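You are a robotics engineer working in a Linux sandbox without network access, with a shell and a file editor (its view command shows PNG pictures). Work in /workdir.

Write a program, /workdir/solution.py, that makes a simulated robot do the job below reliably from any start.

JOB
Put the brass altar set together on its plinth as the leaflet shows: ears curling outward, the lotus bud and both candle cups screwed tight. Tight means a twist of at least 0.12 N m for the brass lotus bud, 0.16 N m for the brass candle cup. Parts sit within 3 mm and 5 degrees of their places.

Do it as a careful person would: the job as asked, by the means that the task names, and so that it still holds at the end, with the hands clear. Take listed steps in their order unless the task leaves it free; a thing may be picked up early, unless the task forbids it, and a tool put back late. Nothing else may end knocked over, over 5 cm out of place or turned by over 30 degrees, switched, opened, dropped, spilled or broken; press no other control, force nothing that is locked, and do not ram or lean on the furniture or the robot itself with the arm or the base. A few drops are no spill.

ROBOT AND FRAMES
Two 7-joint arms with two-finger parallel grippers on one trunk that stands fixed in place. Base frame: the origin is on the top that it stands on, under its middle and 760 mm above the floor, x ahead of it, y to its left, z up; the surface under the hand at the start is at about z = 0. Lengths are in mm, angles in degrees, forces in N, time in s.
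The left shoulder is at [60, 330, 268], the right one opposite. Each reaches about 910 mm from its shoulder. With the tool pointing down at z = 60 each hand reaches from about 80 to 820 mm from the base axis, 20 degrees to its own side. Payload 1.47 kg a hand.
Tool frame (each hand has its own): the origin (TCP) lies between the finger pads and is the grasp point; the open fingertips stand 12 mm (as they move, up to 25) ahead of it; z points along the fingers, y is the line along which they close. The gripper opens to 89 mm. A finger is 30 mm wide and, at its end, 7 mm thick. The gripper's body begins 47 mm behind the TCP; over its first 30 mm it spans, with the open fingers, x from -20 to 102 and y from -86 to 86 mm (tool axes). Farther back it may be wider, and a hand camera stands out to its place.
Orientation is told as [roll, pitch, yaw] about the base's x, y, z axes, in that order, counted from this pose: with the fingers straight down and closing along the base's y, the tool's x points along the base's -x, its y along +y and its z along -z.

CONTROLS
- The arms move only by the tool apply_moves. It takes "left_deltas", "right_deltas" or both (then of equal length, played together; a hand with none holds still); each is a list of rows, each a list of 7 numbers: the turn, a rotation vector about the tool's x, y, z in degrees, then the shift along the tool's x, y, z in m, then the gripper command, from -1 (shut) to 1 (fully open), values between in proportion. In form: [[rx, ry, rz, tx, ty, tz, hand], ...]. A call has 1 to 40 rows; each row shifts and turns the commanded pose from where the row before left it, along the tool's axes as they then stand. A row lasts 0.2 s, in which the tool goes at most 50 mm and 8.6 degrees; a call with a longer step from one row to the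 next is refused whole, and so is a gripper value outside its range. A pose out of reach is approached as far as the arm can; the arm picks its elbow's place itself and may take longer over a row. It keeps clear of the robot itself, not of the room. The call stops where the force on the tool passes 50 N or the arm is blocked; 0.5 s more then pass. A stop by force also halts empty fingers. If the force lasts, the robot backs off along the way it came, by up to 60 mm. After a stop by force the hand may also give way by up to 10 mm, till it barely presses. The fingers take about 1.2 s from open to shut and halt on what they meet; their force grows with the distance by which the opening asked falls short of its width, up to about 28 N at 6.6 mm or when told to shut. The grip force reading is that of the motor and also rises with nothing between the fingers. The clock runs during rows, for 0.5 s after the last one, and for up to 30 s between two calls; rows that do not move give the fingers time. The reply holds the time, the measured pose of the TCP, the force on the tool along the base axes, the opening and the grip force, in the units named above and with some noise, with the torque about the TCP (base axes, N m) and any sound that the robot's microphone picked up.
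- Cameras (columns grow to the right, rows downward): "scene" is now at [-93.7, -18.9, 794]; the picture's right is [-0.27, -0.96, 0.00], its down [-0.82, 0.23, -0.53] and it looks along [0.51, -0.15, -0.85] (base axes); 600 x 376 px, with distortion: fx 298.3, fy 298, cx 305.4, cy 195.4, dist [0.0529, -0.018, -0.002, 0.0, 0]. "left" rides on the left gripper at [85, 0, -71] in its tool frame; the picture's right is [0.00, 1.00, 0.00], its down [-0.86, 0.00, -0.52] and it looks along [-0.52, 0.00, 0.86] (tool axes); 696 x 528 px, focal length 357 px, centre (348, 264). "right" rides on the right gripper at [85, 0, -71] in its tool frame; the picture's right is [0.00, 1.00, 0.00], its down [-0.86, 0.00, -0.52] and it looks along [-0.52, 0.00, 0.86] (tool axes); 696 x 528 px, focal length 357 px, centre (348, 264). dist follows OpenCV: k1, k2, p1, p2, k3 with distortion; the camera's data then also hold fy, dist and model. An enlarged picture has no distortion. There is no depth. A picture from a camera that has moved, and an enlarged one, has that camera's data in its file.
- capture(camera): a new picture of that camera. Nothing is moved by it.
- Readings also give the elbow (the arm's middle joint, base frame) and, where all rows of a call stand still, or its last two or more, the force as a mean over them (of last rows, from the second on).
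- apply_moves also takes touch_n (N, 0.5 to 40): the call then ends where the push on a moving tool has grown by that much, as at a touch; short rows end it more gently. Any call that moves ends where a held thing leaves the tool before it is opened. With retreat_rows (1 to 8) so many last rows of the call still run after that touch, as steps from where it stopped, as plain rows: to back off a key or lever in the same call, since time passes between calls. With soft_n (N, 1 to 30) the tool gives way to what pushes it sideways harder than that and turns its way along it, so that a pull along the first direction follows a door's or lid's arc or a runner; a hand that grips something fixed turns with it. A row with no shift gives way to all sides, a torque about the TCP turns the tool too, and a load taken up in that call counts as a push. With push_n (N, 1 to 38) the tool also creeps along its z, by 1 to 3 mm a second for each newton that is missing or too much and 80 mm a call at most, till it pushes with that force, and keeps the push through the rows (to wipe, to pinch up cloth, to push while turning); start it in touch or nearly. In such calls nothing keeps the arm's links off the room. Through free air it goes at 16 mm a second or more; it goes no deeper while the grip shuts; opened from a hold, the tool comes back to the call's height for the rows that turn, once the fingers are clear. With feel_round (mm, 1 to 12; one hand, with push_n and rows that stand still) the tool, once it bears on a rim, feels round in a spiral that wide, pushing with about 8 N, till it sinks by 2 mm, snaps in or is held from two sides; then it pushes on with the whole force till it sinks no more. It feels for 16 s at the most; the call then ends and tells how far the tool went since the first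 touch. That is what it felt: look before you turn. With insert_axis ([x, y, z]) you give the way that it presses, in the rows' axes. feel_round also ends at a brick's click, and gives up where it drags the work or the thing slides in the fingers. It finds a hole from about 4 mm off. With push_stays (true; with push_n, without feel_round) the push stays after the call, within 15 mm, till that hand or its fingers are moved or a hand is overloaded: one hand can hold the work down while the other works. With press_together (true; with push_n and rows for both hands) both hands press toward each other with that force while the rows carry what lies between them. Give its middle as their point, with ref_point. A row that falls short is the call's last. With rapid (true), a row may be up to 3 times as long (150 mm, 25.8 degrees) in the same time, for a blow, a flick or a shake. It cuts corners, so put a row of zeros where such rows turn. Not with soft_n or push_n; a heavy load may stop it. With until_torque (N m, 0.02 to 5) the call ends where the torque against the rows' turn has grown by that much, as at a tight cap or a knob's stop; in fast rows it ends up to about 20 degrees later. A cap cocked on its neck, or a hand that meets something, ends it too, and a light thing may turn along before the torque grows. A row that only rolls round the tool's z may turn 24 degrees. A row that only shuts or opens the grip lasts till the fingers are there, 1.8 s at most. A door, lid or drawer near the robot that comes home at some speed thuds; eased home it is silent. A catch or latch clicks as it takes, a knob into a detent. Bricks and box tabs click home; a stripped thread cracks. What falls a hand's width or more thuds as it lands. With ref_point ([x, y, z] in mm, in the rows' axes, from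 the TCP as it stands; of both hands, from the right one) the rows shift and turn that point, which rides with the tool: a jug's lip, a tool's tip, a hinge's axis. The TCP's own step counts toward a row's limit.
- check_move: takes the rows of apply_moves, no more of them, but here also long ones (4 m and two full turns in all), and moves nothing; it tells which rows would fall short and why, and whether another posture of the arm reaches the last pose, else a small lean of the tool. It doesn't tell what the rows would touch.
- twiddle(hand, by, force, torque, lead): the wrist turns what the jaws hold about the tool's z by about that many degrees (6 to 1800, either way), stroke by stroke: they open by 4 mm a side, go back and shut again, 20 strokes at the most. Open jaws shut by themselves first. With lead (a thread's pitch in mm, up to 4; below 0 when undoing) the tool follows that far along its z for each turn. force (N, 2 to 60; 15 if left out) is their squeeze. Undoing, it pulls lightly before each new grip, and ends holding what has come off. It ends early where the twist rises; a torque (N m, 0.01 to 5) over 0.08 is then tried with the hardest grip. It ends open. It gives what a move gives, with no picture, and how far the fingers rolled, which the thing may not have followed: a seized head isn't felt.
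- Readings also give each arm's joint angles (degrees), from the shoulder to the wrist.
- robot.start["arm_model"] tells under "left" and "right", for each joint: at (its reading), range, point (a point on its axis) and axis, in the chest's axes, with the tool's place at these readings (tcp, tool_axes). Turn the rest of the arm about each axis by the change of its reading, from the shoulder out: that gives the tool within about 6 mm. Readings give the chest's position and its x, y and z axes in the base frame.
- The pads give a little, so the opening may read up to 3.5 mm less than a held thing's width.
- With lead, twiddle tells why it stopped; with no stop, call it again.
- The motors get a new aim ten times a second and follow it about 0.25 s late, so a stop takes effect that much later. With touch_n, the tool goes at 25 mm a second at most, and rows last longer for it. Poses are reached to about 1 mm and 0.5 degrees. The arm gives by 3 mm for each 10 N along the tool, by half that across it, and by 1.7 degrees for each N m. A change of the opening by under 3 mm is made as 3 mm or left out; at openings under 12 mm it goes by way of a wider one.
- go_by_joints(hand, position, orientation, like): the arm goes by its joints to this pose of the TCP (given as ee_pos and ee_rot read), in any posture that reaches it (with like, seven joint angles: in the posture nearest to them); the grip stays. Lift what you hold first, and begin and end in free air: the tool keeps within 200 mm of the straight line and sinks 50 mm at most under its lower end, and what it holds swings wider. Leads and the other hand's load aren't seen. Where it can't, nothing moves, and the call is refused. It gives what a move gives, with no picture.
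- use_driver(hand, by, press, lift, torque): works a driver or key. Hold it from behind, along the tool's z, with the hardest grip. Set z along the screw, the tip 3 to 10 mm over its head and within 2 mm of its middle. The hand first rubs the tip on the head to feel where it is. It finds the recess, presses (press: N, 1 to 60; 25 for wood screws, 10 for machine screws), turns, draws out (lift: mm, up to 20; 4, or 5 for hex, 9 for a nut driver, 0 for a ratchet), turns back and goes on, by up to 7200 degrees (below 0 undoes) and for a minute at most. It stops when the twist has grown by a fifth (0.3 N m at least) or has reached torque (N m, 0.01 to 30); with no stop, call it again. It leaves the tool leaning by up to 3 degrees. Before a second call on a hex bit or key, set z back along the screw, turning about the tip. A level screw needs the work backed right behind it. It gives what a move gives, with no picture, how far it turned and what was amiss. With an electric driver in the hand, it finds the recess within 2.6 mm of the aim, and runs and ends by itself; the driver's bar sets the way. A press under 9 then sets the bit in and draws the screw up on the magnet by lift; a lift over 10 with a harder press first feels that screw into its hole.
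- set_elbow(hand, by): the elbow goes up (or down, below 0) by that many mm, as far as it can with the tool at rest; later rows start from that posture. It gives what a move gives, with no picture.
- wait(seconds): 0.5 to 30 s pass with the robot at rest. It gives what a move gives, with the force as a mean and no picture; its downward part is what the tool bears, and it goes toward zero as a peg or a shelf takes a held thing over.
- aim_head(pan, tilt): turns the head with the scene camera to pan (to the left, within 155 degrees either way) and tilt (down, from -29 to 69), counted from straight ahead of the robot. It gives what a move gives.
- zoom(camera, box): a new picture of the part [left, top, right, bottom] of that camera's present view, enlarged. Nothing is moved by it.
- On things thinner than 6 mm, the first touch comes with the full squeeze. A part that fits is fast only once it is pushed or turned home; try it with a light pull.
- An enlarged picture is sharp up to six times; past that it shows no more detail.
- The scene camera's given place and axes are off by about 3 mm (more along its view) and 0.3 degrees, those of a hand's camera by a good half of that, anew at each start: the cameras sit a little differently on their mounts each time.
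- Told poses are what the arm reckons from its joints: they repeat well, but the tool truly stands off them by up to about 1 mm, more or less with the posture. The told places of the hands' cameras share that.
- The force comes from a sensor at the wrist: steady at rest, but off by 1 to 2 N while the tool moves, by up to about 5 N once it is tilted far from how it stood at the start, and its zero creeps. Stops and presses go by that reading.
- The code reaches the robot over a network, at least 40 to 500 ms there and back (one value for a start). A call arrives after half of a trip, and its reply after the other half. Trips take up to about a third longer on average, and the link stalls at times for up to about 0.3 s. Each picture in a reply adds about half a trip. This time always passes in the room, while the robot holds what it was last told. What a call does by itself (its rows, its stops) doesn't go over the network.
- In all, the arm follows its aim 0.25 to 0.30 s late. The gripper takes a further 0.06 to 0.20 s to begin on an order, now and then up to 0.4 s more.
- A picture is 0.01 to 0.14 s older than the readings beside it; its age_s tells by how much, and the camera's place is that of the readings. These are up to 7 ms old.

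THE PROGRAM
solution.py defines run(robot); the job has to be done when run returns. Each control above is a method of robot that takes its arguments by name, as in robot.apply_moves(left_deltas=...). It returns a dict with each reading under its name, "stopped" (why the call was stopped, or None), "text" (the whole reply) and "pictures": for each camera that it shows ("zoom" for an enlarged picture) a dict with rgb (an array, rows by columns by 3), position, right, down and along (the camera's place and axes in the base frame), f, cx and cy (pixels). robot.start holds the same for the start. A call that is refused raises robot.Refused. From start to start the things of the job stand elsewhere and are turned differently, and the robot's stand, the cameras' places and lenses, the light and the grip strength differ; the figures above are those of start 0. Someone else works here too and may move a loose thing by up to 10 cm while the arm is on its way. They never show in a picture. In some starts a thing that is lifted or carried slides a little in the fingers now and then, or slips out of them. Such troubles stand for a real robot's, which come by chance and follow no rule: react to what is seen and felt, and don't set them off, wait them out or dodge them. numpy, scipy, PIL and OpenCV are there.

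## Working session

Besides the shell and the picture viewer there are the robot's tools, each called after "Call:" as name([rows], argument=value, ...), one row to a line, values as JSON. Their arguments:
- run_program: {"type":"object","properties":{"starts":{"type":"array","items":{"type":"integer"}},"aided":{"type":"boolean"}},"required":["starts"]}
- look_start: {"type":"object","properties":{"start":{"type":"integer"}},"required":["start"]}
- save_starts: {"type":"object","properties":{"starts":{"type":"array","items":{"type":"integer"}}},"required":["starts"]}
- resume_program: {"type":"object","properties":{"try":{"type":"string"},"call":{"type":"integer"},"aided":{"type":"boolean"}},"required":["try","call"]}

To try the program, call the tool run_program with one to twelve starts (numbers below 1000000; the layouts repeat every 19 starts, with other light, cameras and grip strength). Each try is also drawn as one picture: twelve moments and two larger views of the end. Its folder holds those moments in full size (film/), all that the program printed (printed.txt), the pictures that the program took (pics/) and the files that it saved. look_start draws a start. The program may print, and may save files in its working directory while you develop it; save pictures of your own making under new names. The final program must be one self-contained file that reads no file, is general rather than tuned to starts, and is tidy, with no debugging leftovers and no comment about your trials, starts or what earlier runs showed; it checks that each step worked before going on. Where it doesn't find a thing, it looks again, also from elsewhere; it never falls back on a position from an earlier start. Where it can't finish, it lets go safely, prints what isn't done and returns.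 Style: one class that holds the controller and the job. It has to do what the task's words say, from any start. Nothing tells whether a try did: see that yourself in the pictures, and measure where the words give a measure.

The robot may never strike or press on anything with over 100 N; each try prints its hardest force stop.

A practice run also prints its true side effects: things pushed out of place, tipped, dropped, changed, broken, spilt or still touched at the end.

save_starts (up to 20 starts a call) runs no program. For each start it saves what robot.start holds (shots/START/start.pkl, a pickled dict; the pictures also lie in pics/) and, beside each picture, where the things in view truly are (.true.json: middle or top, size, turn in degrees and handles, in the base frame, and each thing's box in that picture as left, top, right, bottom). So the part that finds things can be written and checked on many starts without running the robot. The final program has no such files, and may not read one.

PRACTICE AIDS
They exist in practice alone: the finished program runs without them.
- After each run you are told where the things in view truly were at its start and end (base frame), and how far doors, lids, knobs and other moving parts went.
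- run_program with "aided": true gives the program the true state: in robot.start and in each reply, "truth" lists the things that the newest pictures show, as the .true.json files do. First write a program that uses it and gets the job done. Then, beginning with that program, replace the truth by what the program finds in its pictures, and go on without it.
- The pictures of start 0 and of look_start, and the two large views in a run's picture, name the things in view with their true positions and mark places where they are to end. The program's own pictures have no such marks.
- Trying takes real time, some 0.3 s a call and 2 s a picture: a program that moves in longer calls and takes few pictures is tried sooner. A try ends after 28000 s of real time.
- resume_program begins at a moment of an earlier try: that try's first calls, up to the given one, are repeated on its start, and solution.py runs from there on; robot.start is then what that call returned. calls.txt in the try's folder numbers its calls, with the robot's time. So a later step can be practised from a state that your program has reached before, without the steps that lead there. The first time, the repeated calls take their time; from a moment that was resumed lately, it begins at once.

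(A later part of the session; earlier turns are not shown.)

```bash
cd /workdir && cat build.sh && wc -l src/*.py && cat src/p1_geometry.py
```

```text
#!/bin/sh
cd /workdir; cat src/p1_geometry.py src/p2_vision.py src/p3_motion.py src/p4_job.py > solution.py
for t in "$@"; do cat dev/$t.py >> solution.py; done
python3 -c "import solution" && wc -l solution.py
  213 src/p1_geometry.py
  428 src/p2_vision.py
  108 src/p3_motion.py
  979 src/p4_job.py
 1728 total
"""Puts the brass altar set together on its plinth, in the order of the leaflet.

Every thing is modelled as a union of convex pieces. The hand cameras find the things by
their silhouettes and measure them by their edges. Lengths are in mm, angles in degrees,
forces in N; poses are 4 x 4 matrices in the base frame.
"""
from contextlib import suppress
from functools import lru_cache
from itertools import product
from types import SimpleNamespace as Record

import cv2
import numpy as np
from numpy.linalg import inv, norm
from scipy import ndimage
from scipy.spatial import ConvexHull
from scipy.spatial.transform import Rotation


# ---------------------------------------------------------------- poses

def shift(x, y, z):
    pose = np.eye(4)
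    pose[:3, 3] = x, y, z
    return pose


def turn(x, y, z):
    """The pose that turns by a rotation vector."""
    pose = np.eye(4)
    pose[:3, :3] = cv2.Rodrigues(np.radians([x, y, z]))[0]
    return pose


def twist(six):
    return shift(*six[:3]) @ turn(*six[3:])


def turn_of(pose):
    return Rotation.from_matrix(pose[..., :3, :3]).as_rotvec(degrees=True)


def moved(pose, points):
    return np.asarray(points, float) @ pose[:3, :3].T + pose[:3, 3]


def raised(pose, by):
    return shift(0, 0, by) @ pose


def unit(vectors):
    return vectors / np.maximum(norm(vectors, axis=-1, keepdims=True), 1e-9)


def heading(vector):
    return np.degrees(np.arctan2(vector[..., 1], vector[..., 0]))


def tilt_of(pose):
    return np.degrees(np.arccos(np.clip(pose[2, 2], -1, 1)))


def tool_pose(at, yaw, lean=0):
    """Fingers down, the camera looking toward yaw; a lean points the fingers that way too."""
    return shift(*at) @ turn(0, 0, yaw) @ turn(0, 180 - lean, 0)


# ---------------------------------------------------------------- shapes

def ring(radius, z, x=0):
    angle = np.linspace(0, 2 * np.pi, 40, endpoint=False)
    return np.c_[x + radius * np.cos(angle), radius * np.sin(angle), np.full(len(angle), z)]


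def oblong(half_x, half_y, z, x=0):
    return np.array([(x + a * half_x, b * half_y, z) for a, b in ((1, 1), (-1, 1), (-1, -1), (1, -1))], float)


def lathe(*profile):
    return [np.vstack([ring(*a), ring(*b)]) for a, b in zip(profile, profile[1:]) if b[1] > a[1]]


def box(x, y, z):
    return [np.array(list(product(x, y, z)), float)]


def plate(half, *outline):
    return [np.array([(x, y, z) for x, z in outline for y in (-half, half)], float)]


def solid(material, pieces, rims=()):
    """A union of convex pieces; rims are the edges of dark hollows in its upper faces."""
    planes = [np.unique(ConvexHull(piece).equations.round(5), axis=0) for piece in pieces]
    points = np.vstack(pieces)
    middle = (points.min(0) + points.max(0)) / 2
    return Record(material=material, pieces=pieces, rims=rims, points=points, middle=middle,
                  radius=norm(points - middle, axis=1).max(), planes=np.vstack(planes),
                  first_planes=np.cumsum([0] + [len(p) for p in planes[:-1]]))


SHAPES = {
    'plinth': solid('rosewood', box((-165, 165), (-50, 50), (0, 32)),
                    [ring(28.9, 32, -120), ring(28.9, 32, 120), oblong(28.9, 22.9, 32)]),
    'block': solid('wood', box((-60, 60), (-25, 25), (0, 22))),
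    'candlestick': solid('brass', lathe(
        (28, 0), (28, 10.7), (17.8, 19), (10, 28), (8, 46.6), (15, 54.6), (15, 64.4), (8, 73), (8, 96.9),
        (12, 101.7), (12, 105.8), (2.9, 105.8), (2.9, 122.8))),
    'censer': solid('brass', lathe(
        (19, 10), (17, 17), (31, 30), (42.3, 40.3), (46, 50.6), (43.55, 62.9), (29.2, 76.1), (29.25, 92.7))
        + box((-28.1, 28.1), (-22.1, 22.1), (0, 10)) + box((-64.9, 64.9), (-6.75, 6.75), (45.3, 64.9)),
        [oblong(5.6, 3.6, 64.9, -56.6), oblong(5.6, 3.6, 64.9, 56.6)]),
    'ear': solid('brass', plate(3, (-4.5, 1.2), (4.5, 1.2), (5, 2.5), (5, 16), (-5, 16), (-5, 2.5))
                 + plate(3, (-6.9, 16), (6.9, 16), (6.9, 46.5), (-4.6, 53))
                 + plate(3, (-4.6, 53), (6.9, 46.5), (16, 61.8), (8.5, 72.7))
                 + plate(3, (8.5, 72.7), (16, 61.8), (27.5, 63), (29.3, 68.5), (28.5, 72), (21, 76.2), (17, 76.2))),
    'lid': solid('brass', lathe(
        (23.9, 0), (24.6, 6.6), (29.1, 6.6), (29.1, 15.8), (26.55, 23.2), (19.8, 29.4), (11, 33.2), (2.9, 34),
        (2.7, 44.5))),
    'bud': solid('brass', lathe((10, 0), (9.9, 3), (8.5, 6), (12.45, 12.9), (12.45, 23.1), (7.9, 32.2), (1, 39.1))),
    'pan': solid('brass', lathe((14, 0), (29.15, 4.2), (29.15, 15))),
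    'cup': solid('brass', lathe((11, 0), (11, 4), (8, 8.2), (9, 15.1), (13, 20), (13, 40.1)), [ring(10.5, 40.1)]),
}

# The turns in which a thing can rest on a level top; a candlestick may also be propped on something.
RESTS = {
    'plinth': [(0, 0, 0)],
    'block': [(0, 0, 0)],
    'candlestick': [(0, 0, 0), (99.5, 0, 0), (85, 0, 0), (70, 0, 0), (113, 0, 0)],
    'censer': [(0, 0, 0), (65, 0, 0), (110, 0, 0)],
    'ear': [(90, 0, 0), (-90, 0, 0)],
    'lid': [(0, 0, 0), (137, 0, 0)],
    'bud': [(0, 0, 0), (90, 0, 0)],
    'pan': [(0, 0, 0), (180, 0, 0)],
    'cup': [(0, 0, 0), (83, 0, 0), (180, 0, 0)],
}
ROUND = ('candlestick', 'lid', 'bud', 'pan', 'cup')


def leaning_rests(kind):
    """The turns in which a thing may come to lean on another."""
    rolls = [0] if kind in ROUND else range(0, 360, 45)
    return [tuple(turn_of(turn(tilt, 0, 0) @ turn(0, 0, roll))) for tilt in range(21, 160, 23) for roll in rolls]


def look_alikes(kind):
    """The kinds that only a close look tells from this one."""
    return next((group for group in (('lid', 'pan'), ('bud', 'cup')) if kind in group), (kind,))


def thing_of(kind, pose):
    return Record(kind=kind, shape=SHAPES[kind], pose=pose)


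def middle_of(thing):
    return moved(thing.pose, thing.shape.middle)


def lies_flat(thing):
    return thing.kind == 'ear' and abs(thing.pose[2, 1]) > 0.9


def resting(kind, rest, yaw, at):
    """The pose of a thing that rests on the level at[2] with its middle over at."""
    shape = SHAPES[kind]
    pose = turn(0, 0, yaw) @ turn(*rest) @ shift(*-shape.middle)
    return shift(at[0], at[1], at[2] - moved(pose, shape.points)[:, 2].min()) @ pose


def fingertip(opening):
    """How far the fingertips stand ahead of the TCP; they swing on links."""
    return np.sqrt(55 ** 2 - (opening / 2 - 9) ** 2) - 29.5


@lru_cache(maxsize=None)
def hand_shape(opening):
    """The gripper with its camera, in the tool frame."""
    half, tip = opening / 2, fingertip(opening)
    elbow_y, elbow_z = np.interp(opening, (0, 25, 89), (54, 65, 87)), np.interp(opening, (0, 25, 89), (-39, -43, -66))
    link = [(x, y, z) for x in (-8, 8) for y, z in (
        (half + 16, tip - 42), (half + 12, tip - 53), (elbow_y, elbow_z + 2), (elbow_y - 8, elbow_z - 14))]
    strut = [(x, y, z) for x in (-15, 15) for y, z in ((half + 5, tip - 42), (half + 18, tip - 42), (13, -76), (27, -76))]
    finger = (box((-16, 16), (half, half + 6.5), (tip - 42, tip - 1))
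              + box((-9, 9), (half + 6, half + 14), (tip - 46, tip - 7)) + [np.array(link), np.array(strut)])
    body = (box((-26, 26), (-52, 52), (-100, -47)) + box((-38, 38), (-50, 50), (-185, -100))
            + box((-56, -26), (-18, 18), (-120, -81)) + box((38, 80), (-6, 6), (-125, -88))
            + box((74, 112), (-14, 14), (-98, -60)) + lathe((46, -295), (46, -185)))
    fingers = finger + [piece * (1, -1, 1) for piece in finger]
    return Record(fingers=solid('hand', fingers), skin=np.vstack([skin_of(piece) for piece in fingers + body]))


def skin_of(piece):
    """Points along the lines between the corners of a convex piece."""
    spacing = max(7, np.ptp(piece, axis=0).min() / 4)
    lines = [np.linspace(a, b, int(norm(a - b) / spacing) + 2) for i, a in enumerate(piece) for b in piece[:i]]
    points = np.vstack([piece] + lines)
    first = np.unique((points / spacing).round(), axis=0, return_index=True)[1]
    return np.vstack([piece, points[first]])


def first_hit(thing, eye, points):
    """Where the rays from eye through points first meet a thing: 1 at the point, inf for a miss."""
    local = inv(thing.pose)
    eye, shape = moved(local, eye), thing.shape
    rays = moved(local, points) - eye
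    hits = np.full(len(rays), np.inf)
    near = norm(np.cross(unit(rays), shape.middle - eye), axis=1) < shape.radius
    if near.any():
        slope = rays[near] @ shape.planes[:, :3].T + 1e-12
        at = -(shape.planes[:, :3] @ eye + shape.planes[:, 3]) / slope
        enter = np.maximum.reduceat(np.where(slope < 0, at, 0), shape.first_planes, axis=1)
        leave = np.minimum.reduceat(np.where(slope > 0, at, np.inf), shape.first_planes, axis=1)
        hits[near] = np.where(enter < leave, enter, np.inf).min(1)
    return hits
```

```bash
cd /workdir && cat src/p3_motion.py
```

```text
# ---------------------------------------------------------------- reach and clearance

MARGINS = (2, 7, 14, 26)


def arm_of(model, chest):
    home = shift(*np.add(model['tcp'], chest))
    home[:3, :3] = Rotation.from_matrix(np.transpose(model['tool_axes'])).as_matrix()
    low, high = np.transpose(model['range'])
    low[3] = 28  # the elbow is straight about here
    low[6], high[6] = -185, 185  # the arm makes up the last degrees of roll with its elbow
    return Record(at=np.array(model['at']), low=low, high=high, home=home,
                  points=np.add(model['point'], chest), axes=unit(np.array(model['axis'])))


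def forward(arm, joints):
    """For rows of joint angles: the tool's poses, and the place and axis of each joint."""
    poses, points, axes = np.tile(np.eye(4), (len(joints), 1, 1)), [], []
    for point, axis, angles in zip(arm.points, arm.axes, (joints - arm.at).T):
        points.append(poses[:, :3, :3] @ point + poses[:, :3, 3])
        axes.append(poses[:, :3, :3] @ axis)
        step = np.tile(np.eye(4), (len(joints), 1, 1))
        step[:, :3, :3] = Rotation.from_rotvec(angles[:, None] * axis, degrees=True).as_matrix()
        step[:, :3, 3] = point - step[:, :3, :3] @ point
        poses = poses @ step
    return poses @ arm.home, np.stack(points, 1), np.stack(axes, 1)


def arm_chain(arm, joints):
    """The arm from the table to its wrist, as a chain of balls."""
    points = forward(arm, np.array([joints]))[1][0]
    return np.c_[[points[0] * (1, 1, 0.2), *points[1:6]], (50, 92, 65, 65, 50, 50)]


def solve(arm, poses):
    """Joint angles with the elbow up for tool poses, and whether each pose is met."""
    poses = np.asarray(poses)
    joints = np.tile([0.0, 0, 0, 100, 0, 80, 0], (len(poses), 1))
    joints[:, 0] = heading(poses[:, :3, 3] - arm.points[0]) * arm.axes[0, 2]
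    roll = inv(forward(arm, joints)[0]) @ poses
    joints[:, 6] = heading(roll[:, :2, 0] + roll[:, 1::-1, 1] * (1, -1)) * (arm.axes[6] @ arm.home[:3, 2])
    for _ in range(16):
        reached, points, axes = forward(arm, joints)
        miss = np.c_[(poses - reached)[:, :3, 3] / 300, np.radians(turn_of(poses @ inv(reached)))]
        slopes = np.dstack([np.cross(axes, reached[:, None, :3, 3] - points) / 300, axes])
        damped = slopes.transpose(0, 2, 1) @ slopes + 1e-4 * np.eye(6)
        step = np.degrees(slopes @ np.linalg.solve(damped, miss[..., None]))[..., 0]
        joints += step / np.maximum(1, abs(step).max(1, keepdims=True) / 20)
    joints[:, 6] = (joints[:, 6] + 180) % 360 - 180
    return joints, norm(miss, axis=1) < 0.002


def strain(arm, poses):
    """A cost that grows toward the joints' limits and a straight wrist; infinite out of reach."""
    joints, met = solve(arm, poses)
    room = np.minimum(joints - arm.low, arm.high - joints)
    straight_wrist = np.clip(30 - joints[:, 5], 0, 30) * norm(np.asarray(poses)[:, :2, 2], axis=1) / 2
    cost = (np.maximum(30 - room, 0) ** 2).sum(1) / 60 + np.maximum(50 - room[:, 6], 0) / 10 + straight_wrist
    return np.where(met & (room.min(1) > 4) & (abs(joints[:, 4] + joints[:, 6]) < 185), cost, np.inf)


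def relief(heights, things):
    """Maps of how high things stand, widened by each of the margins."""
    known = np.zeros(CELLS, np.float32)
    pieces = [moved(thing.pose, piece) for thing in things for piece in thing.shape.pieces]
    for piece in sorted(pieces, key=lambda p: p[:, 2].max()):
        fill(known, cell_of(piece), piece[:, 2].max())
    known = np.maximum(known, heights)
    return np.array([cv2.dilate(known + np.float32(margin / 2) * (known > 0), disc(int(margin / CELL) - 1))
                     for margin in MARGINS])


def swept(poses, points):
    """Points that ride with the tool, at each of its poses."""
    poses = np.asarray(poses, np.float32)
    return points.astype(np.float32) @ poses[:, :3, :3].transpose(0, 2, 1) + poses[:, None, :3, 3]


def intrusion(maps, points):
    """For each map and each row of points, how deep the deepest lies under the map."""
    return (under(maps, points) - points[..., 2]).max(-1)


def crowding(maps, posts, points):
    """A cost that grows as rows of points come near things or the robot's own posts."""
    depths = intrusion(maps, points)
    cost = (30, 10, 4, 1.5) @ (depths > 0) + 5 * np.maximum(depths[0], 0)
    for at, radius, low, high in posts:
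        level_with = (points[..., 2] > low) & (points[..., 2] < high)
        gap = np.where(level_with, norm(points[..., :2] - at, axis=-1), np.inf).min(-1) - radius
        cost += np.where(gap < 8, np.inf, np.maximum(50 - gap, 0) / 3)
    return np.where(points[..., 2].min(-1) < 0.5, np.inf, cost)


def swing(arm, joints, start, goal):
    """Poses on an arc round the shoulder from start to goal, along which the wrist never rolls past its ends."""
    roll, ends = 180 - (joints[4] + joints[6]) * arm.axes[0, 2], []
    for pose, slack in (start, 180), (goal, 15):
        out = pose[:3, 3] - arm.points[0]
        lean = unit(np.cross((0, 0, -1), pose[:3, 2])) * (180 - tilt_of(pose))
        rolls = (heading((turn(*-lean) @ pose)[:3, 1]) - 90 - heading(out)) % 360 + np.array([-360, 0, 360])
        roll = min(rolls[abs(rolls - 180) < 180 + slack], key=lambda other: abs(other - roll))
        ends.append([heading(out), norm(out[:2]), out[2], roll, *lean @ turn(0, 0, heading(out))[:3, :3]])
    count = int(max(abs(np.subtract(*ends)) / (3, 25, 25, 7, 7, 7, 7))) + 2
    return np.array([shift(*arm.points[0]) @ turn(0, 0, azimuth) @ shift(radius, 0, z) @ turn(*lean) @ tool_pose((0, 0, 0), yaw)
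                     for azimuth, radius, z, yaw, *lean in np.linspace(*ends, count)])
```

```bash
cd /workdir && sed -n 1,520p src/p4_job.py
```

```text
# ---------------------------------------------------------------- the leaflet

def hold_of(band, width, tips, across=0, leans=(0, 66), cants=(0,)):
    """A way to hold a part: the height and width of a band of it, and the least height of the fingertips.

    The jaws may close across a lying part or along it, lean between two angles, and cant round the part's axis.
    """
    leans = [lean for lean in range(-66, 67, 6) if leans[0] <= abs(lean) <= leans[1]]
    return Record(band=band, width=width, tips=tips, across=across, leans=leans, cants=cants)


HOLDS = {'candlestick': hold_of(103.5, 24, 79), 'censer': hold_of(85, 58, 78.5), 'ear': hold_of(36, 6, 30),
         'lid': hold_of(11, 58, 8.5), 'bud': hold_of(18, 25, 10), 'pan': hold_of(10, 58, 3.5),
         'cup': hold_of(30, 26, 21)}
LYING_HOLDS = {**HOLDS, 'candlestick': hold_of(59.5, 30, 25), 'censer': hold_of(89, 58, 77.5),
               'ear': hold_of(38, 14, -20, leans=(30, 66)), 'pan': hold_of(6, 58, 0)}
SHIFTING_HOLDS = {'candlestick': [hold_of(59.5, 30, 25, leans=(0, 36), cants=(0, -25, 25))],
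                  'censer': [],
                  'bud': [HOLDS['bud'], hold_of(19.5, 39, 0, across=90)],
                  'cup': [HOLDS['cup'], hold_of(20, 40, 0, across=90)],
                  'ear': [hold_of(30, 14, -20, leans=(0, 0)), LYING_HOLDS['ear']]}

# The steps in their order: what each part sits on, its pose there, and how deep the two overlap.
SEATS = {name: Record(kind=name.split()[-1], host=host, pose=pose, depth=depth) for name, host, pose, depth in (
    ('first candlestick', 'plinth', shift(-120, 0, 25), 7),
    ('second candlestick', 'plinth', shift(120, 0, 25), 7),
    ('censer', 'plinth', shift(0, 0, 25), 7),
    ('first ear', 'censer', shift(56.6, 0, 49), 15),
    ('second ear', 'censer', turn(0, 0, 180) @ shift(56.6, 0, 49), 15),
    ('lid', 'censer', shift(0, 0, 86), 7),
    ('bud', 'lid', shift(0, 0, 34), 10.5),
    ('first pan', 'first candlestick', shift(0, 0, 105.8), 17),
    ('second pan', 'second candlestick', shift(0, 0, 105.8), 17),
    ('first cup', 'first candlestick', shift(0, 0, 110), 13),
    ('second cup', 'second candlestick', shift(0, 0, 110), 13))}

# The twist that counts as tight, and the length of thread that has to be screwed down.
THREADS = {'bud': Record(twist=0.12, length=6), 'cup': Record(twist=0.16, length=4.5)}

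EAR_SLOTS = shift(25.7, 0, 6), shift(-39.3, 0, 6)
FINGER_ROOM = 12
CRUISE = 330
ATTEMPTS = 14
DEAREST = 170


def symmetries(kind):
    """The turns that leave a thing looking the same."""
    count = 24 if kind in ROUND else 1 if kind == 'ear' else 2
    return [turn(0, 0, 360 * i / count) for i in range(count)]


def nearest_symmetric(thing, pose):
    """Of the poses in which a thing looks as it does, the one that is turned least from a pose."""
    return max((thing.pose @ spin for spin in symmetries(thing.kind)), key=lambda same: same[:3, 0] @ pose[:3, 0])


def top_grips(kind):
    """The grips that hold a standing part from straight above; a grip is the tool's pose in the part's frame."""
    hold = HOLDS[kind]
    at = 3 * (kind == 'ear'), 0, hold.tips + fingertip(hold.width)
    return [Record(grip=tool_pose(at, yaw), width=hold.width, cost=0) for yaw in range(0, 360, 15 if kind in ROUND else 180)]


def leaning_grips(thing, level, hold, left):
    """Grips with which a loose part can be taken and set down at a tilt; each has the part's pose then, and a cost."""
    tilt, band, skin = tilt_of(thing.pose), moved(thing.pose, (0, 0, hold.band)), hand_shape(hold.width).skin
    headings = [heading(thing.pose[:3, 2])] if 10 < tilt < 170 else range(0, 180 if left == tilt else 360, 20)
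    offsets = np.linspace(-1, 1, 17) * np.clip(16 - 0.66 * (band[2] - level), 8, 14)
    for toward in headings:
        righting = turn(0, 0, toward) @ turn(0, left - tilt, 0) @ turn(0, 0, -toward) @ shift(*-band)
        righting = raised(righting, -moved(righting @ thing.pose, thing.shape.points)[:, 2].min())
        for yaw, lean, cant in product((toward, toward + 180), hold.leans, hold.cants):
            tool = thing.pose @ turn(0, 0, cant) @ inv(thing.pose) @ tool_pose(band, yaw + hold.across, lean)
            ends = [raised(tool, -level), righting @ tool]
            if ends[1][2, 2] > -0.38:
                continue
            cost = sum(3 * (1 - end[2, 2] ** 2) for end in ends) + abs(cant) / 3 + hold.across / 9
            if hold.width < np.ptp(thing.shape.points[:, 1]) - 2:  # the tips must also clear a wider belly
                ends.append(raised(inv(thing.pose) @ tool, 1.5 - hold.tips))
            depths = [(end[2, 3] + offsets * end[2, 0] - abs(end[2, :2]) @ (16, hold.width / 2 + 13) - 1.5)
                      / max(-end[2, 2], 0.1) for end in ends]
            depths = np.minimum(np.min(depths, 0) - abs(offsets) / 100, 14 - abs(offsets) / 10)
            grip = shift(offsets[depths.argmax()], 0, depths.max() - fingertip(hold.width))
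            deep_enough = depths.max() > min(2, band[2] - level - 6)
            if deep_enough and swept([end @ grip for end in ends[:2]], skin)[..., 2].min() > 1:
                yield Record(grip=inv(thing.pose) @ tool @ grip, width=hold.width, turned=righting @ thing.pose,
                             cost=cost + 40 / max(depths.max(), 4))


def righting_grips(thing, level, tilts=None):
    """Grips that stand a part up, or tip it so far that it falls onto its foot or its side; the best come first."""
    tilts = tilts or [0] + [left for left in (25, 45, 60, 75) if left < tilt_of(thing.pose) - 70]
    options = [option for left in tilts for option in leaning_grips(thing, level, LYING_HOLDS[thing.kind], left)]
    for option in options:
        option.cost += tilt_of(option.turned) / 2
    return sorted(options, key=lambda option: option.cost)


def shifting_grips(thing, level):
    """Grips that move a part as it stands or lies."""
    tilt = tilt_of(thing.pose)
    holds = [(HOLDS if tilt < 10 else LYING_HOLDS)[thing.kind]]
    if 10 < tilt < 170:
        holds = SHIFTING_HOLDS.get(thing.kind, holds)
    return [option for hold in holds for option in leaning_grips(thing, level, hold, tilt)]


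# ---------------------------------------------------------------- the controller

class AltarBuilder:
    """Controls both arms and does the job. A step that fails raises RuntimeError and is tried anew."""

    def __init__(self, robot):
        self.robot, self.state = robot, dict(robot.start)
        self.hands = [Record(name=name, arm=arm_of(robot.start['arm_model'][name], robot.start['chest position']),
                             lens=view_of(robot.start['pictures'][name], np.eye(4)), side=side, opening=88,
                             mounts=[], tone=None, correction=np.eye(4), calibrated=False)
                      for name, side in (('left', 1), ('right', -1))]
        self.hand = self.builder = self.hands[1]
        for hand, other in zip(self.hands, self.hands[::-1]):
            hand.posts = [(other.arm.points[0, :2], 112, 150, 700), (other.arm.points[0, :2], 60, 0, 150),
                          (hand.arm.points[0, :2], 60, 0, 330), ((0, 0), 42, 0, 95), ((0, 0), 16, 0, 900)]
        self.heights = np.zeros(CELLS, np.float32)
        self.things, self.built, self.begun, self.tight, self.fallen = [], {}, set(), set(), set()
        self.held, self.trying, self.failures = None, None, []

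    # ------------------------------------------------------------ moving

    def call(self, control, **arguments):
        reply = getattr(self.robot, control)(**arguments)
        self.state.update(reply)
        return reply

    def reading(self, name):
        return np.array(self.state[f'{self.hand.name}_{name}'])

    def tool(self):
        pose = shift(*self.reading('ee_pos'))
        pose[:3, :3] = Rotation.from_euler('xyz', self.reading('ee_rot'), degrees=True).as_matrix()
        return pose @ turn(0, 180, 0)

    def rows(self, poses, pace, sweep):
        """The rows that lead through poses, at most pace mm and sweep degrees each."""
        rows = []
        for last, pose in zip([self.tool(), *poses], poses):
            change = inv(last) @ pose
            count = int(max(norm(change[:3, 3]) / pace, norm(turn_of(change)) / sweep)) + 1
            spin, step = turn_of(change) / count, change[:3, 3] / count / 1000
            rows += [[*spin, *step @ turn(*i * spin)[:3, :3]] for i in range(count)]
        return rows

    def deltas(self, rows):
        grip = self.hand.opening / 44.5 - 1
        return {f'{self.hand.name}_deltas': [[*map(float, row), grip] for row in rows]}

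    def follow(self, poses, pace=45, sweep=8, **guard):
        """Moves the working hand through poses; tells whether a guard stopped it."""
        rows = self.rows(poses, pace, sweep) + [[0] * 6]
        for first in range(0, len(rows), 40):
            stopped = self.call('apply_moves', **self.deltas(rows[first:first + 40]), **guard)['stopped']
            if self.held and ('left the tool' in str(stopped) or self.reading('opening') < self.held.width - 3.5):
                self.note_slip()
            if stopped and not guard:
                raise RuntimeError(stopped)
            if stopped:
                return True
        return False

    def note_slip(self):
        """Finds whether a part that slipped is gone or only cocked in the fingers, and ends the step."""
        self.call('apply_moves', **self.deltas([[0] * 6] * 6))
        kind, self.held.width, self.trying = self.held.thing.kind, round(float(self.reading('opening'))), None
        if self.held.width < 3:
            self.held = None
        self.fallen.add(kind)
        raise RuntimeError(f'the {kind} slipped {"in" if self.held else "out of"} the fingers')

    def creep(self, goal, force=4):
        """Moves slowly to a pose; tells whether the hand touched something on the way."""
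        return self.follow([goal], pace=5, sweep=3, touch_n=force)

    def settle(self, goal):
        """Creeps to a pose and corrects the place of the held part or the fingertips; tells whether it touched."""
        point = self.held.local[:3, 3] if self.held else (0, 0, 20)
        touched = self.creep(goal)
        for _ in range(4):
            miss = moved(goal, point) - moved(self.tool(), point)
            if touched or norm(miss * (1, 1, 0.3 if self.held else 1.5)) < (0.35 if self.held else 0.9):
                break
            touched = self.creep(shift(*miss * 0.55) @ self.tool())
        return touched

    def open_to(self, opening):
        self.hand.opening = min(opening, 88)
        self.follow([])

    def jump(self, goal):
        """Goes to a high pose by the joints, which also brings the elbow up."""
        orientation = Rotation.from_matrix((goal @ turn(0, 180, 0))[:3, :3]).as_euler('xyz', degrees=True)
        stopped = self.call('go_by_joints', hand=self.hand.name, position=goal[:3, 3].tolist(),
                            orientation=orientation.tolist(), like=solve(self.hand.arm, [goal])[0][0].tolist())['stopped']
        if stopped:
            raise RuntimeError(stopped)

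    def around_shoulder(self, azimuth, radius, z):
        return moved(shift(*self.hand.arm.points[0, :2], z) @ turn(0, 0, azimuth), (radius, 0, 0))

    def hub(self, pose):
        """A high pose in easy reach and clear of the head's post, near a pose and facing as it does."""
        out, side = (pose[:3, 3] - self.hand.arm.points[0])[:2], self.hand.side
        roll = np.clip((heading(pose[:3, 1]) - 90 - heading(out)) % 360, 25, 335)
        azimuth = side * max(side * heading(out), -72)
        return tool_pose(self.around_shoulder(azimuth, np.clip(norm(out), 280, 520), CRUISE), azimuth + roll)

    def outer_points(self):
        """The skin of the working hand and of what it holds, in the tool frame, with room for that to sag."""
        skin = hand_shape(round(float(self.reading('opening')))).skin
        if not self.held:
            return skin
        load, up = moved(self.held.local, self.held.thing.shape.points[::3]), self.tool()[2, :3]
        arms, sag = load - (0, 0, 15), 12
        if tilt_of(self.tool() @ self.held.local) > 30:  # a lying part may swing down between the pads
            sag += norm(arms, axis=1).max() + (arms @ up).min()
        return np.vstack([skin, load, load - sag * up])

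    def standing(self):
        return [thing for thing in self.things if not (self.held and thing is self.held.thing)]

    def beside(self, thing):
        return [other for other in self.standing() if other is not thing]

    def loose(self):
        return [thing for thing in self.standing() if not any(thing is other for other in self.built.values())]

    def maps(self, without=None):
        return relief(self.heights, self.beside(without))

    def headroom(self, poses):
        """How far each pose has to rise to clear everything, and any loose thing that was moved under it.

        A tall thing is passed closely rather than overflown, as a part should not fall from high up.
        """
        points = swept(poses, self.outer_points())
        tallest = max([30] + [moved(thing.pose, thing.shape.points)[:, 2].max() for thing in self.loose()])
        _, close, _, wide = np.maximum(intrusion(self.maps(), points), tallest - points[..., 2].min(1))
        return np.where(wide > close + (170 if self.held else np.inf), close, wide) + 10

    def cruise(self, goal):
        """Rises, swings over everything as the joints would, and comes down to a pose as far as is clear."""
        goal = raised(goal, max(self.headroom([goal])[0], 0))
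        pace = 25 if self.held else 45
        for _ in range(3):
            path = swing(self.hand.arm, self.reading('joint angles'), self.tool(), goal)
            heights = path[:, 2, 3]
            needed = np.minimum(ndimage.maximum_filter1d(heights + self.headroom(path), 3), CRUISE + 90)
            if self.held:  # a part is carried no higher than it has to be
                heights[:] = np.maximum(np.minimum(heights, heights[0]), np.maximum.accumulate(needed))
            else:
                heights[:] = np.maximum(heights, needed.max())
            if heights[0] > self.tool()[2, 3] + 3:
                self.follow(path[:1], pace)
            if heights[0] < self.tool()[2, 3] + 12:
                self.follow([*path[1:], goal], pace)
            if norm((self.tool() - goal)[:3, 3]) < 12 and norm(turn_of(inv(goal) @ self.tool())) < 5:
                return
            open_space = self.around_shoulder(0, 420, self.tool()[2, 3] + 60)
            self.creep(shift(*50 * unit(open_space - self.tool()[:3, 3])) @ self.tool())
        raise RuntimeError('the arm fell short of a pose')

    def travel(self, goal):
        """Goes over a pose; an empty hand first takes up a good posture, unless the way is short and easy."""
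        way, room = (norm(goal[:2, 3] - at[:2]) for at in (self.tool()[:3, 3], self.hand.arm.points[0]))
        if not self.held and (way > 130 or room < 170 or abs(self.reading('joint angles')[2]) > 40):
            self.cruise(self.hub(self.tool()))
            with suppress(self.robot.Refused):
                self.jump(self.hub(goal))
        self.cruise(goal)

    def approach(self, goal):
        """Goes over a pose and creeps straight down to it; tells whether the hand touched something."""
        self.cruise(goal)
        over = raised(goal, (self.tool() - goal)[2, 3])
        if norm((over - self.tool())[:3, 3]) > 2:
            self.follow([over])
        return self.creep(goal, 4 if self.held else 5)

    def park(self):
        """Swings the working arm aside and stretches it, feeling its way, so that its elbow is out of the way too."""
        if self.tool()[2, 3] < CRUISE - 10:
            self.cruise(self.hub(self.tool()))
        azimuth = 60 * self.hand.side
        near, far = (tool_pose(self.around_shoulder(azimuth, radius, 420), azimuth + 180) for radius in (430, 560))
        self.jump(near)
        if self.creep(far, 6):
            self.follow([near])

    def by_rank(self):
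        """The hand that builds, then the one that only fetches."""
        return sorted(self.hands, key=lambda hand: hand is not self.builder)

    def use(self, hand):
        """Makes a hand the working one, with the other out of its way."""
        if hand is not self.hand:
            self.park()
            self.hand = hand
        if not hand.calibrated:
            self.calibrate([])

    # ------------------------------------------------------------ seeing

    def look(self, at=None, half=0):
        """A view of the working hand's camera; enlarged to half mm round a point, if one is given."""
        hand, tool = self.hand, self.tool()
        if at is None:
            picture = self.robot.capture(camera=hand.name)['pictures'][hand.name]
        else:
            hand.lens.pose = tool @ twist(np.mean(hand.mounts, 0))
            size = np.array(hand.lens.rgb.shape[1::-1])
            reach = size * np.clip(half * hand.lens.f / norm(at - hand.lens.pose[:3, 3]) / size[1], 1 / 12, 0.499)
            middle = np.clip(project(hand.lens, at), reach, size - reach)
            box = np.clip(np.r_[middle - reach, middle + reach], 0, np.r_[size, size])
            picture = self.robot.zoom(camera=hand.name, box=box.tolist())['pictures']['zoom']
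        view = view_of(picture, hand.correction)
        mount = inv(tool) @ view.told
        hand.mounts.append(np.r_[mount[:3, 3], turn_of(mount)])
        view.hand, view.tone, view.tool = hand, hand.tone, view.told @ inv(twist(np.mean(hand.mounts, 0)))
        view.blinds = [Record(shape=hand_shape(round(float(self.reading('opening')))).fingers, pose=view.tool)]
        view.held = [thing_of(self.held.thing.kind, view.tool @ self.held.local)] if self.held else []
        view.blind = silhouette(view, view.blinds + view.held, 8)
        view.blind[-30:] = True
        return view

    def sweep(self, hand, stations):
        """Views from high poses round a hand's shoulder, each given by azimuth, radius and lean."""
        self.hand, views = hand, []
        for azimuth, radius, lean in stations:
            azimuth *= hand.side
            with suppress(self.robot.Refused):
                self.jump(tool_pose(self.around_shoulder(azimuth, radius, 420), azimuth + 180, lean))
                views.append(self.look())
                views[-1].blind |= chain_mask(views[-1], [
                    arm_chain(other.arm, self.state[f'{other.name}_joint angles']) for other in self.hands])
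        for view in views:
            view.tone = hand.tone = hand.tone or table_tone(views[:6])
            view.materials = materials(view, hand.tone)
        return views

    def calibrate(self, views):
        """Finds the true place of the working hand's camera by turning the hand over the plinth."""
        hand, at = self.hand, middle_of(self.built['plinth'])
        views = [view for view in views if view.hand is hand]
        facing = heading(at - hand.arm.points[0]) + 180
        self.jump(self.hub(tool_pose(at, facing)))
        for z, roll in (270, -110), (270, 0), (270, 110), (160, 110), (160, 0), (160, -110):
            self.cruise(tool_pose((*at[:2], z), facing + roll))
            views.append(self.look(at + (0, 0, 16), 75))
        plinth = thing_of('plinth', self.built['plinth'].pose)
        for view in views:
            view.blinds = view.blinds + [thing for thing in self.things if thing.kind != 'plinth']
        hand.correction, hand.calibrated = fit_camera(views, [plinth]), True
        self.move_thing(self.built['plinth'], plinth.pose)

    def level_at(self, at):
        """The height of what a loose thing at a place rests on."""
        for thing in self.things:
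            if thing.shape.material != 'brass':
                x, y, z = thing.shape.points.max(0)
                if (abs(moved(inv(thing.pose), (*at[:2], 0))[:2]) < (x, y)).all():
                    return z
        return 0

    def add(self, kind, pose, host=None):
        thing = thing_of(kind, pose)
        thing.host, thing.sure = host, host is not None or len(look_alikes(kind)) == 1
        thing.shifted = thing.askew = False
        self.things.append(thing)
        return thing

    def move_thing(self, thing, pose):
        """Notes a thing's new pose; what sits on it goes along."""
        for other in self.things:
            if other.host is thing:
                self.move_thing(other, pose @ inv(thing.pose) @ other.pose)
        thing.pose = pose

    def survey(self, attempt):
        """Looks the table over from above, from other places at each attempt, and finds all things anew."""
        builder, helper = self.by_rank()
        for self.hand in helper, builder:
            self.hand.opening = 88
            self.follow([raised(self.tool(), max(CRUISE + 70 - self.tool()[2, 3], 0))])
        self.park()
        first, last, radius = ((75, -30, 430), (60, -30, 400), (80, 75, 480))[attempt % 3]
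        side_views = self.sweep(helper, [(azimuth, 430, -25) for azimuth in range(-70, last, 35)])
        self.park()
        views = self.sweep(builder, [(azimuth, radius, -25) for azimuth in range(first, -81, -30)]
                           + [(azimuth, radius - 70, 0) for azimuth in range(first - 135, first, 60)])
        self.find_things(side_views + views)
        self.heights = carve(side_views[:2] + views, self.things)
        for at, radius, *_ in builder.posts[1:]:
            cv2.circle(self.heights, cell_of(at).astype(int).tolist(), int((radius + 45) / CELL), 0, -1)
        if not builder.calibrated:
            self.calibrate(views)
        self.builder = min(self.hands, key=lambda hand: max(norm(middle_of(thing) - hand.arm.points[0]) for thing in self.things))

    def wanted(self):
        return [seat.kind for name, seat in SEATS.items() if name not in self.built]

    def find_things(self, views):
        """Finds the plinth, what is already built on it, the block with the ears, and the loose parts."""
        found = detect(views, [], ['plinth'])
        if not found:
            raise RuntimeError('the plinth is not in sight')
        for hand in self.by_rank():
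            own, plinth = [view for view in views if view.hand is hand], thing_of('plinth', found[0].pose)
            if own:
                fit_camera(own, [plinth])
            if hand is self.builder:
                found[0].pose = plinth.pose
            for view in own:
                view.pose = found[0].pose @ inv(plinth.pose) @ view.pose
        before, self.things = self.built, []
        pose = nearest_symmetric(found[0], before.get('plinth', found[0]).pose)
        self.built = {'plinth': self.add('plinth', pose)}
        for name, seat in SEATS.items():
            if name in before and seat.host in self.built:
                thing = thing_of(seat.kind, pose @ inv(before['plinth'].pose) @ before[name].pose)
                share = support(views, thing, self.things)
                if share is None or share > 0.3:
                    self.built[name] = self.add(seat.kind, thing.pose, self.built[seat.host])
        self.tight &= set(self.built)
        wanted = self.wanted()
        for block in detect(views, self.things, ['block']):
            block = self.add('block', block.pose)
            ears = [thing_of('ear', block.pose @ flip @ slot) for flip in symmetries('block') for slot in EAR_SLOTS]
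            shares = np.array([support(views, ear, []) or 0 for ear in ears])
            for i in shares.argmax(), shares.argmax() ^ 1:
                if shares[i] > 0.3 and 'ear' in wanted:
                    wanted.remove('ear')
                    self.add('ear', ears[i].pose, block)
        for thing in detect(views, self.things, wanted, self.level_at):
            self.add(thing.kind, thing.pose)
        for kind in sorted(self.fallen):
            alike = look_alikes(kind)
            if sum(thing.kind in alike for thing in self.loose()) < sum(other in alike for other in wanted):
                self.find_askew(views, kind)

    def find_askew(self, views, kind):
        """Seeks a fallen part that leans on a known thing; its pose is found only roughly."""
        close_by = relief(0, self.things)[-1] > 0
        for thing in detect(views, self.things, [kind], lambda at: 0 if under(close_by, at) else None, askew=True):
            self.add(thing.kind, thing.pose).askew = True

    def measure(self, thing, views, enough=0.55, keep=True):
        """Fits a standing thing to close views; tells whether it was where it should be."""
        if thing.host or thing.kind not in HOLDS:
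            yaw = 0.01 if thing.kind in ROUND else 3
            result = Record(kind=thing.kind, **vars(fit(thing, views, self.beside(thing), (4, 4, 0.5, 0.1, 0.1, yaw))))
        else:
            result = identify(views, thing, self.beside(thing), self.level_at(middle_of(thing)), self.wanted())
        if result.match >= enough and keep:
            thing.kind, thing.shape, thing.sure = result.kind, SHAPES[result.kind], True
            self.move_thing(thing, result.pose)
        return result.match >= enough

    def fit_held(self, trust=0.25):
        """Looks how the held part lies in the fingers; a part that slides also swings toward its heavy side."""
        thing = thing_of(self.held.thing.kind, self.tool() @ self.held.local)
        view = self.look(middle_of(thing), thing.shape.radius + 16)
        (thing,), view.held, pads = view.held, [], view.tool @ shift(0, 0, 15)
        lever = (middle_of(thing) - pads[:3, 3]) @ np.cross(pads[:3, 1], (0, 0, 1))
        by_edges = lies_flat(self.held.thing)  # an ear that is held so can swing, but has no room to slide
        swings = by_edges or thing.kind == 'candlestick'
        spread = 0.15 if thing.kind == 'ear' else 1, 0.5, 0.1, 0.05, 1.5 if swings else 0.1, 0.2
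        results = [fit(thing, [view], self.standing(), spread, pads, (3, 2, 1, 1))]
        for drop in () if by_edges else range(-3, 33, 5):
            slid = thing_of(thing.kind, raised(pads @ turn(0, 0.03 * drop * lever, 0) @ inv(pads) @ thing.pose, -drop))
            spread = 0.05 + abs(pads[2, 0]), 0.5, 2, 0.1, 0.3, 0.2
            results.append(fit(slid, [view], self.standing(), spread, pads, (5, 3, 2, 1, 1)))
        best = max(results, key=lambda result: result.match + result.ends + trust * (result is results[0]))
        if best.match > 0.55 and best.count >= 25:
            self.held.local = inv(view.tool) @ best.pose

    def lookout(self, at, facing, ahead=0, gap=55, lean=0):
        """The best pose from which the working hand looks down on a point, about toward one of the headings."""
        choices = list(product(range(0, 360, 15), (0, 30), (-60, -30, 0, 30, 60), (0, 110)))
        yaws, leans, offsets, rise = np.transpose(choices)
        points = self.outer_points()
        poses = np.array([tool_pose(at, *choice[:2]) @ shift(-choice[2], 0, -gap - points[:, 2].max())
                          for choice in choices])
        rise = np.maximum(self.headroom(poses), rise)
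        poses[:, 2, 3] += rise
        costs = (self.effort(self.hand, poses, points, self.maps())
                 + rise / 20 + abs(offsets - ahead) / 10 + abs(leans - lean) / 4
                 + np.min([abs((yaws - yaw + 180) % 360 - 180) for yaw in facing], 0) / 12)
        if np.isinf(costs.min()):
            raise RuntimeError('a place cannot be looked at from close by')
        return poses[costs.argmin()]

    def search(self, thing):
        """Looks from high up for a thing that was moved."""
        across = heading(thing.pose[:3, 1] * np.sign(thing.pose[:3, 1] @ (self.hand.arm.points[0] - middle_of(thing))))
        self.cruise(self.hub(tool_pose(middle_of(thing), across)))
        view = self.look()
        view.materials = materials(view, self.hand.tone)
        around = np.zeros(view.blind.shape, np.uint8)
        fill(around, project(view, middle_of(thing) + ring(thing.shape.radius + 130, 0)))
        view.blind |= around == 0
        found = detect([view], self.beside(thing), [thing.kind])
        if not found:
            raise RuntimeError(f'the {thing.kind} is not where it was')
        thing.kind, thing.shape, thing.sure = found[0].kind, found[0].shape, len(look_alikes(thing.kind)) == 1
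        self.move_thing(thing, found[0].pose if thing.kind in HOLDS else nearest_symmetric(found[0], thing.pose))

    def examine(self, thing, at=None, facing=None):
        """Measures a thing from close above a point of it, following it if it was moved; gives the view."""
        at = np.r_[thing.shape.middle[:2], thing.shape.points[:, 2].max()] if at is None else at
```

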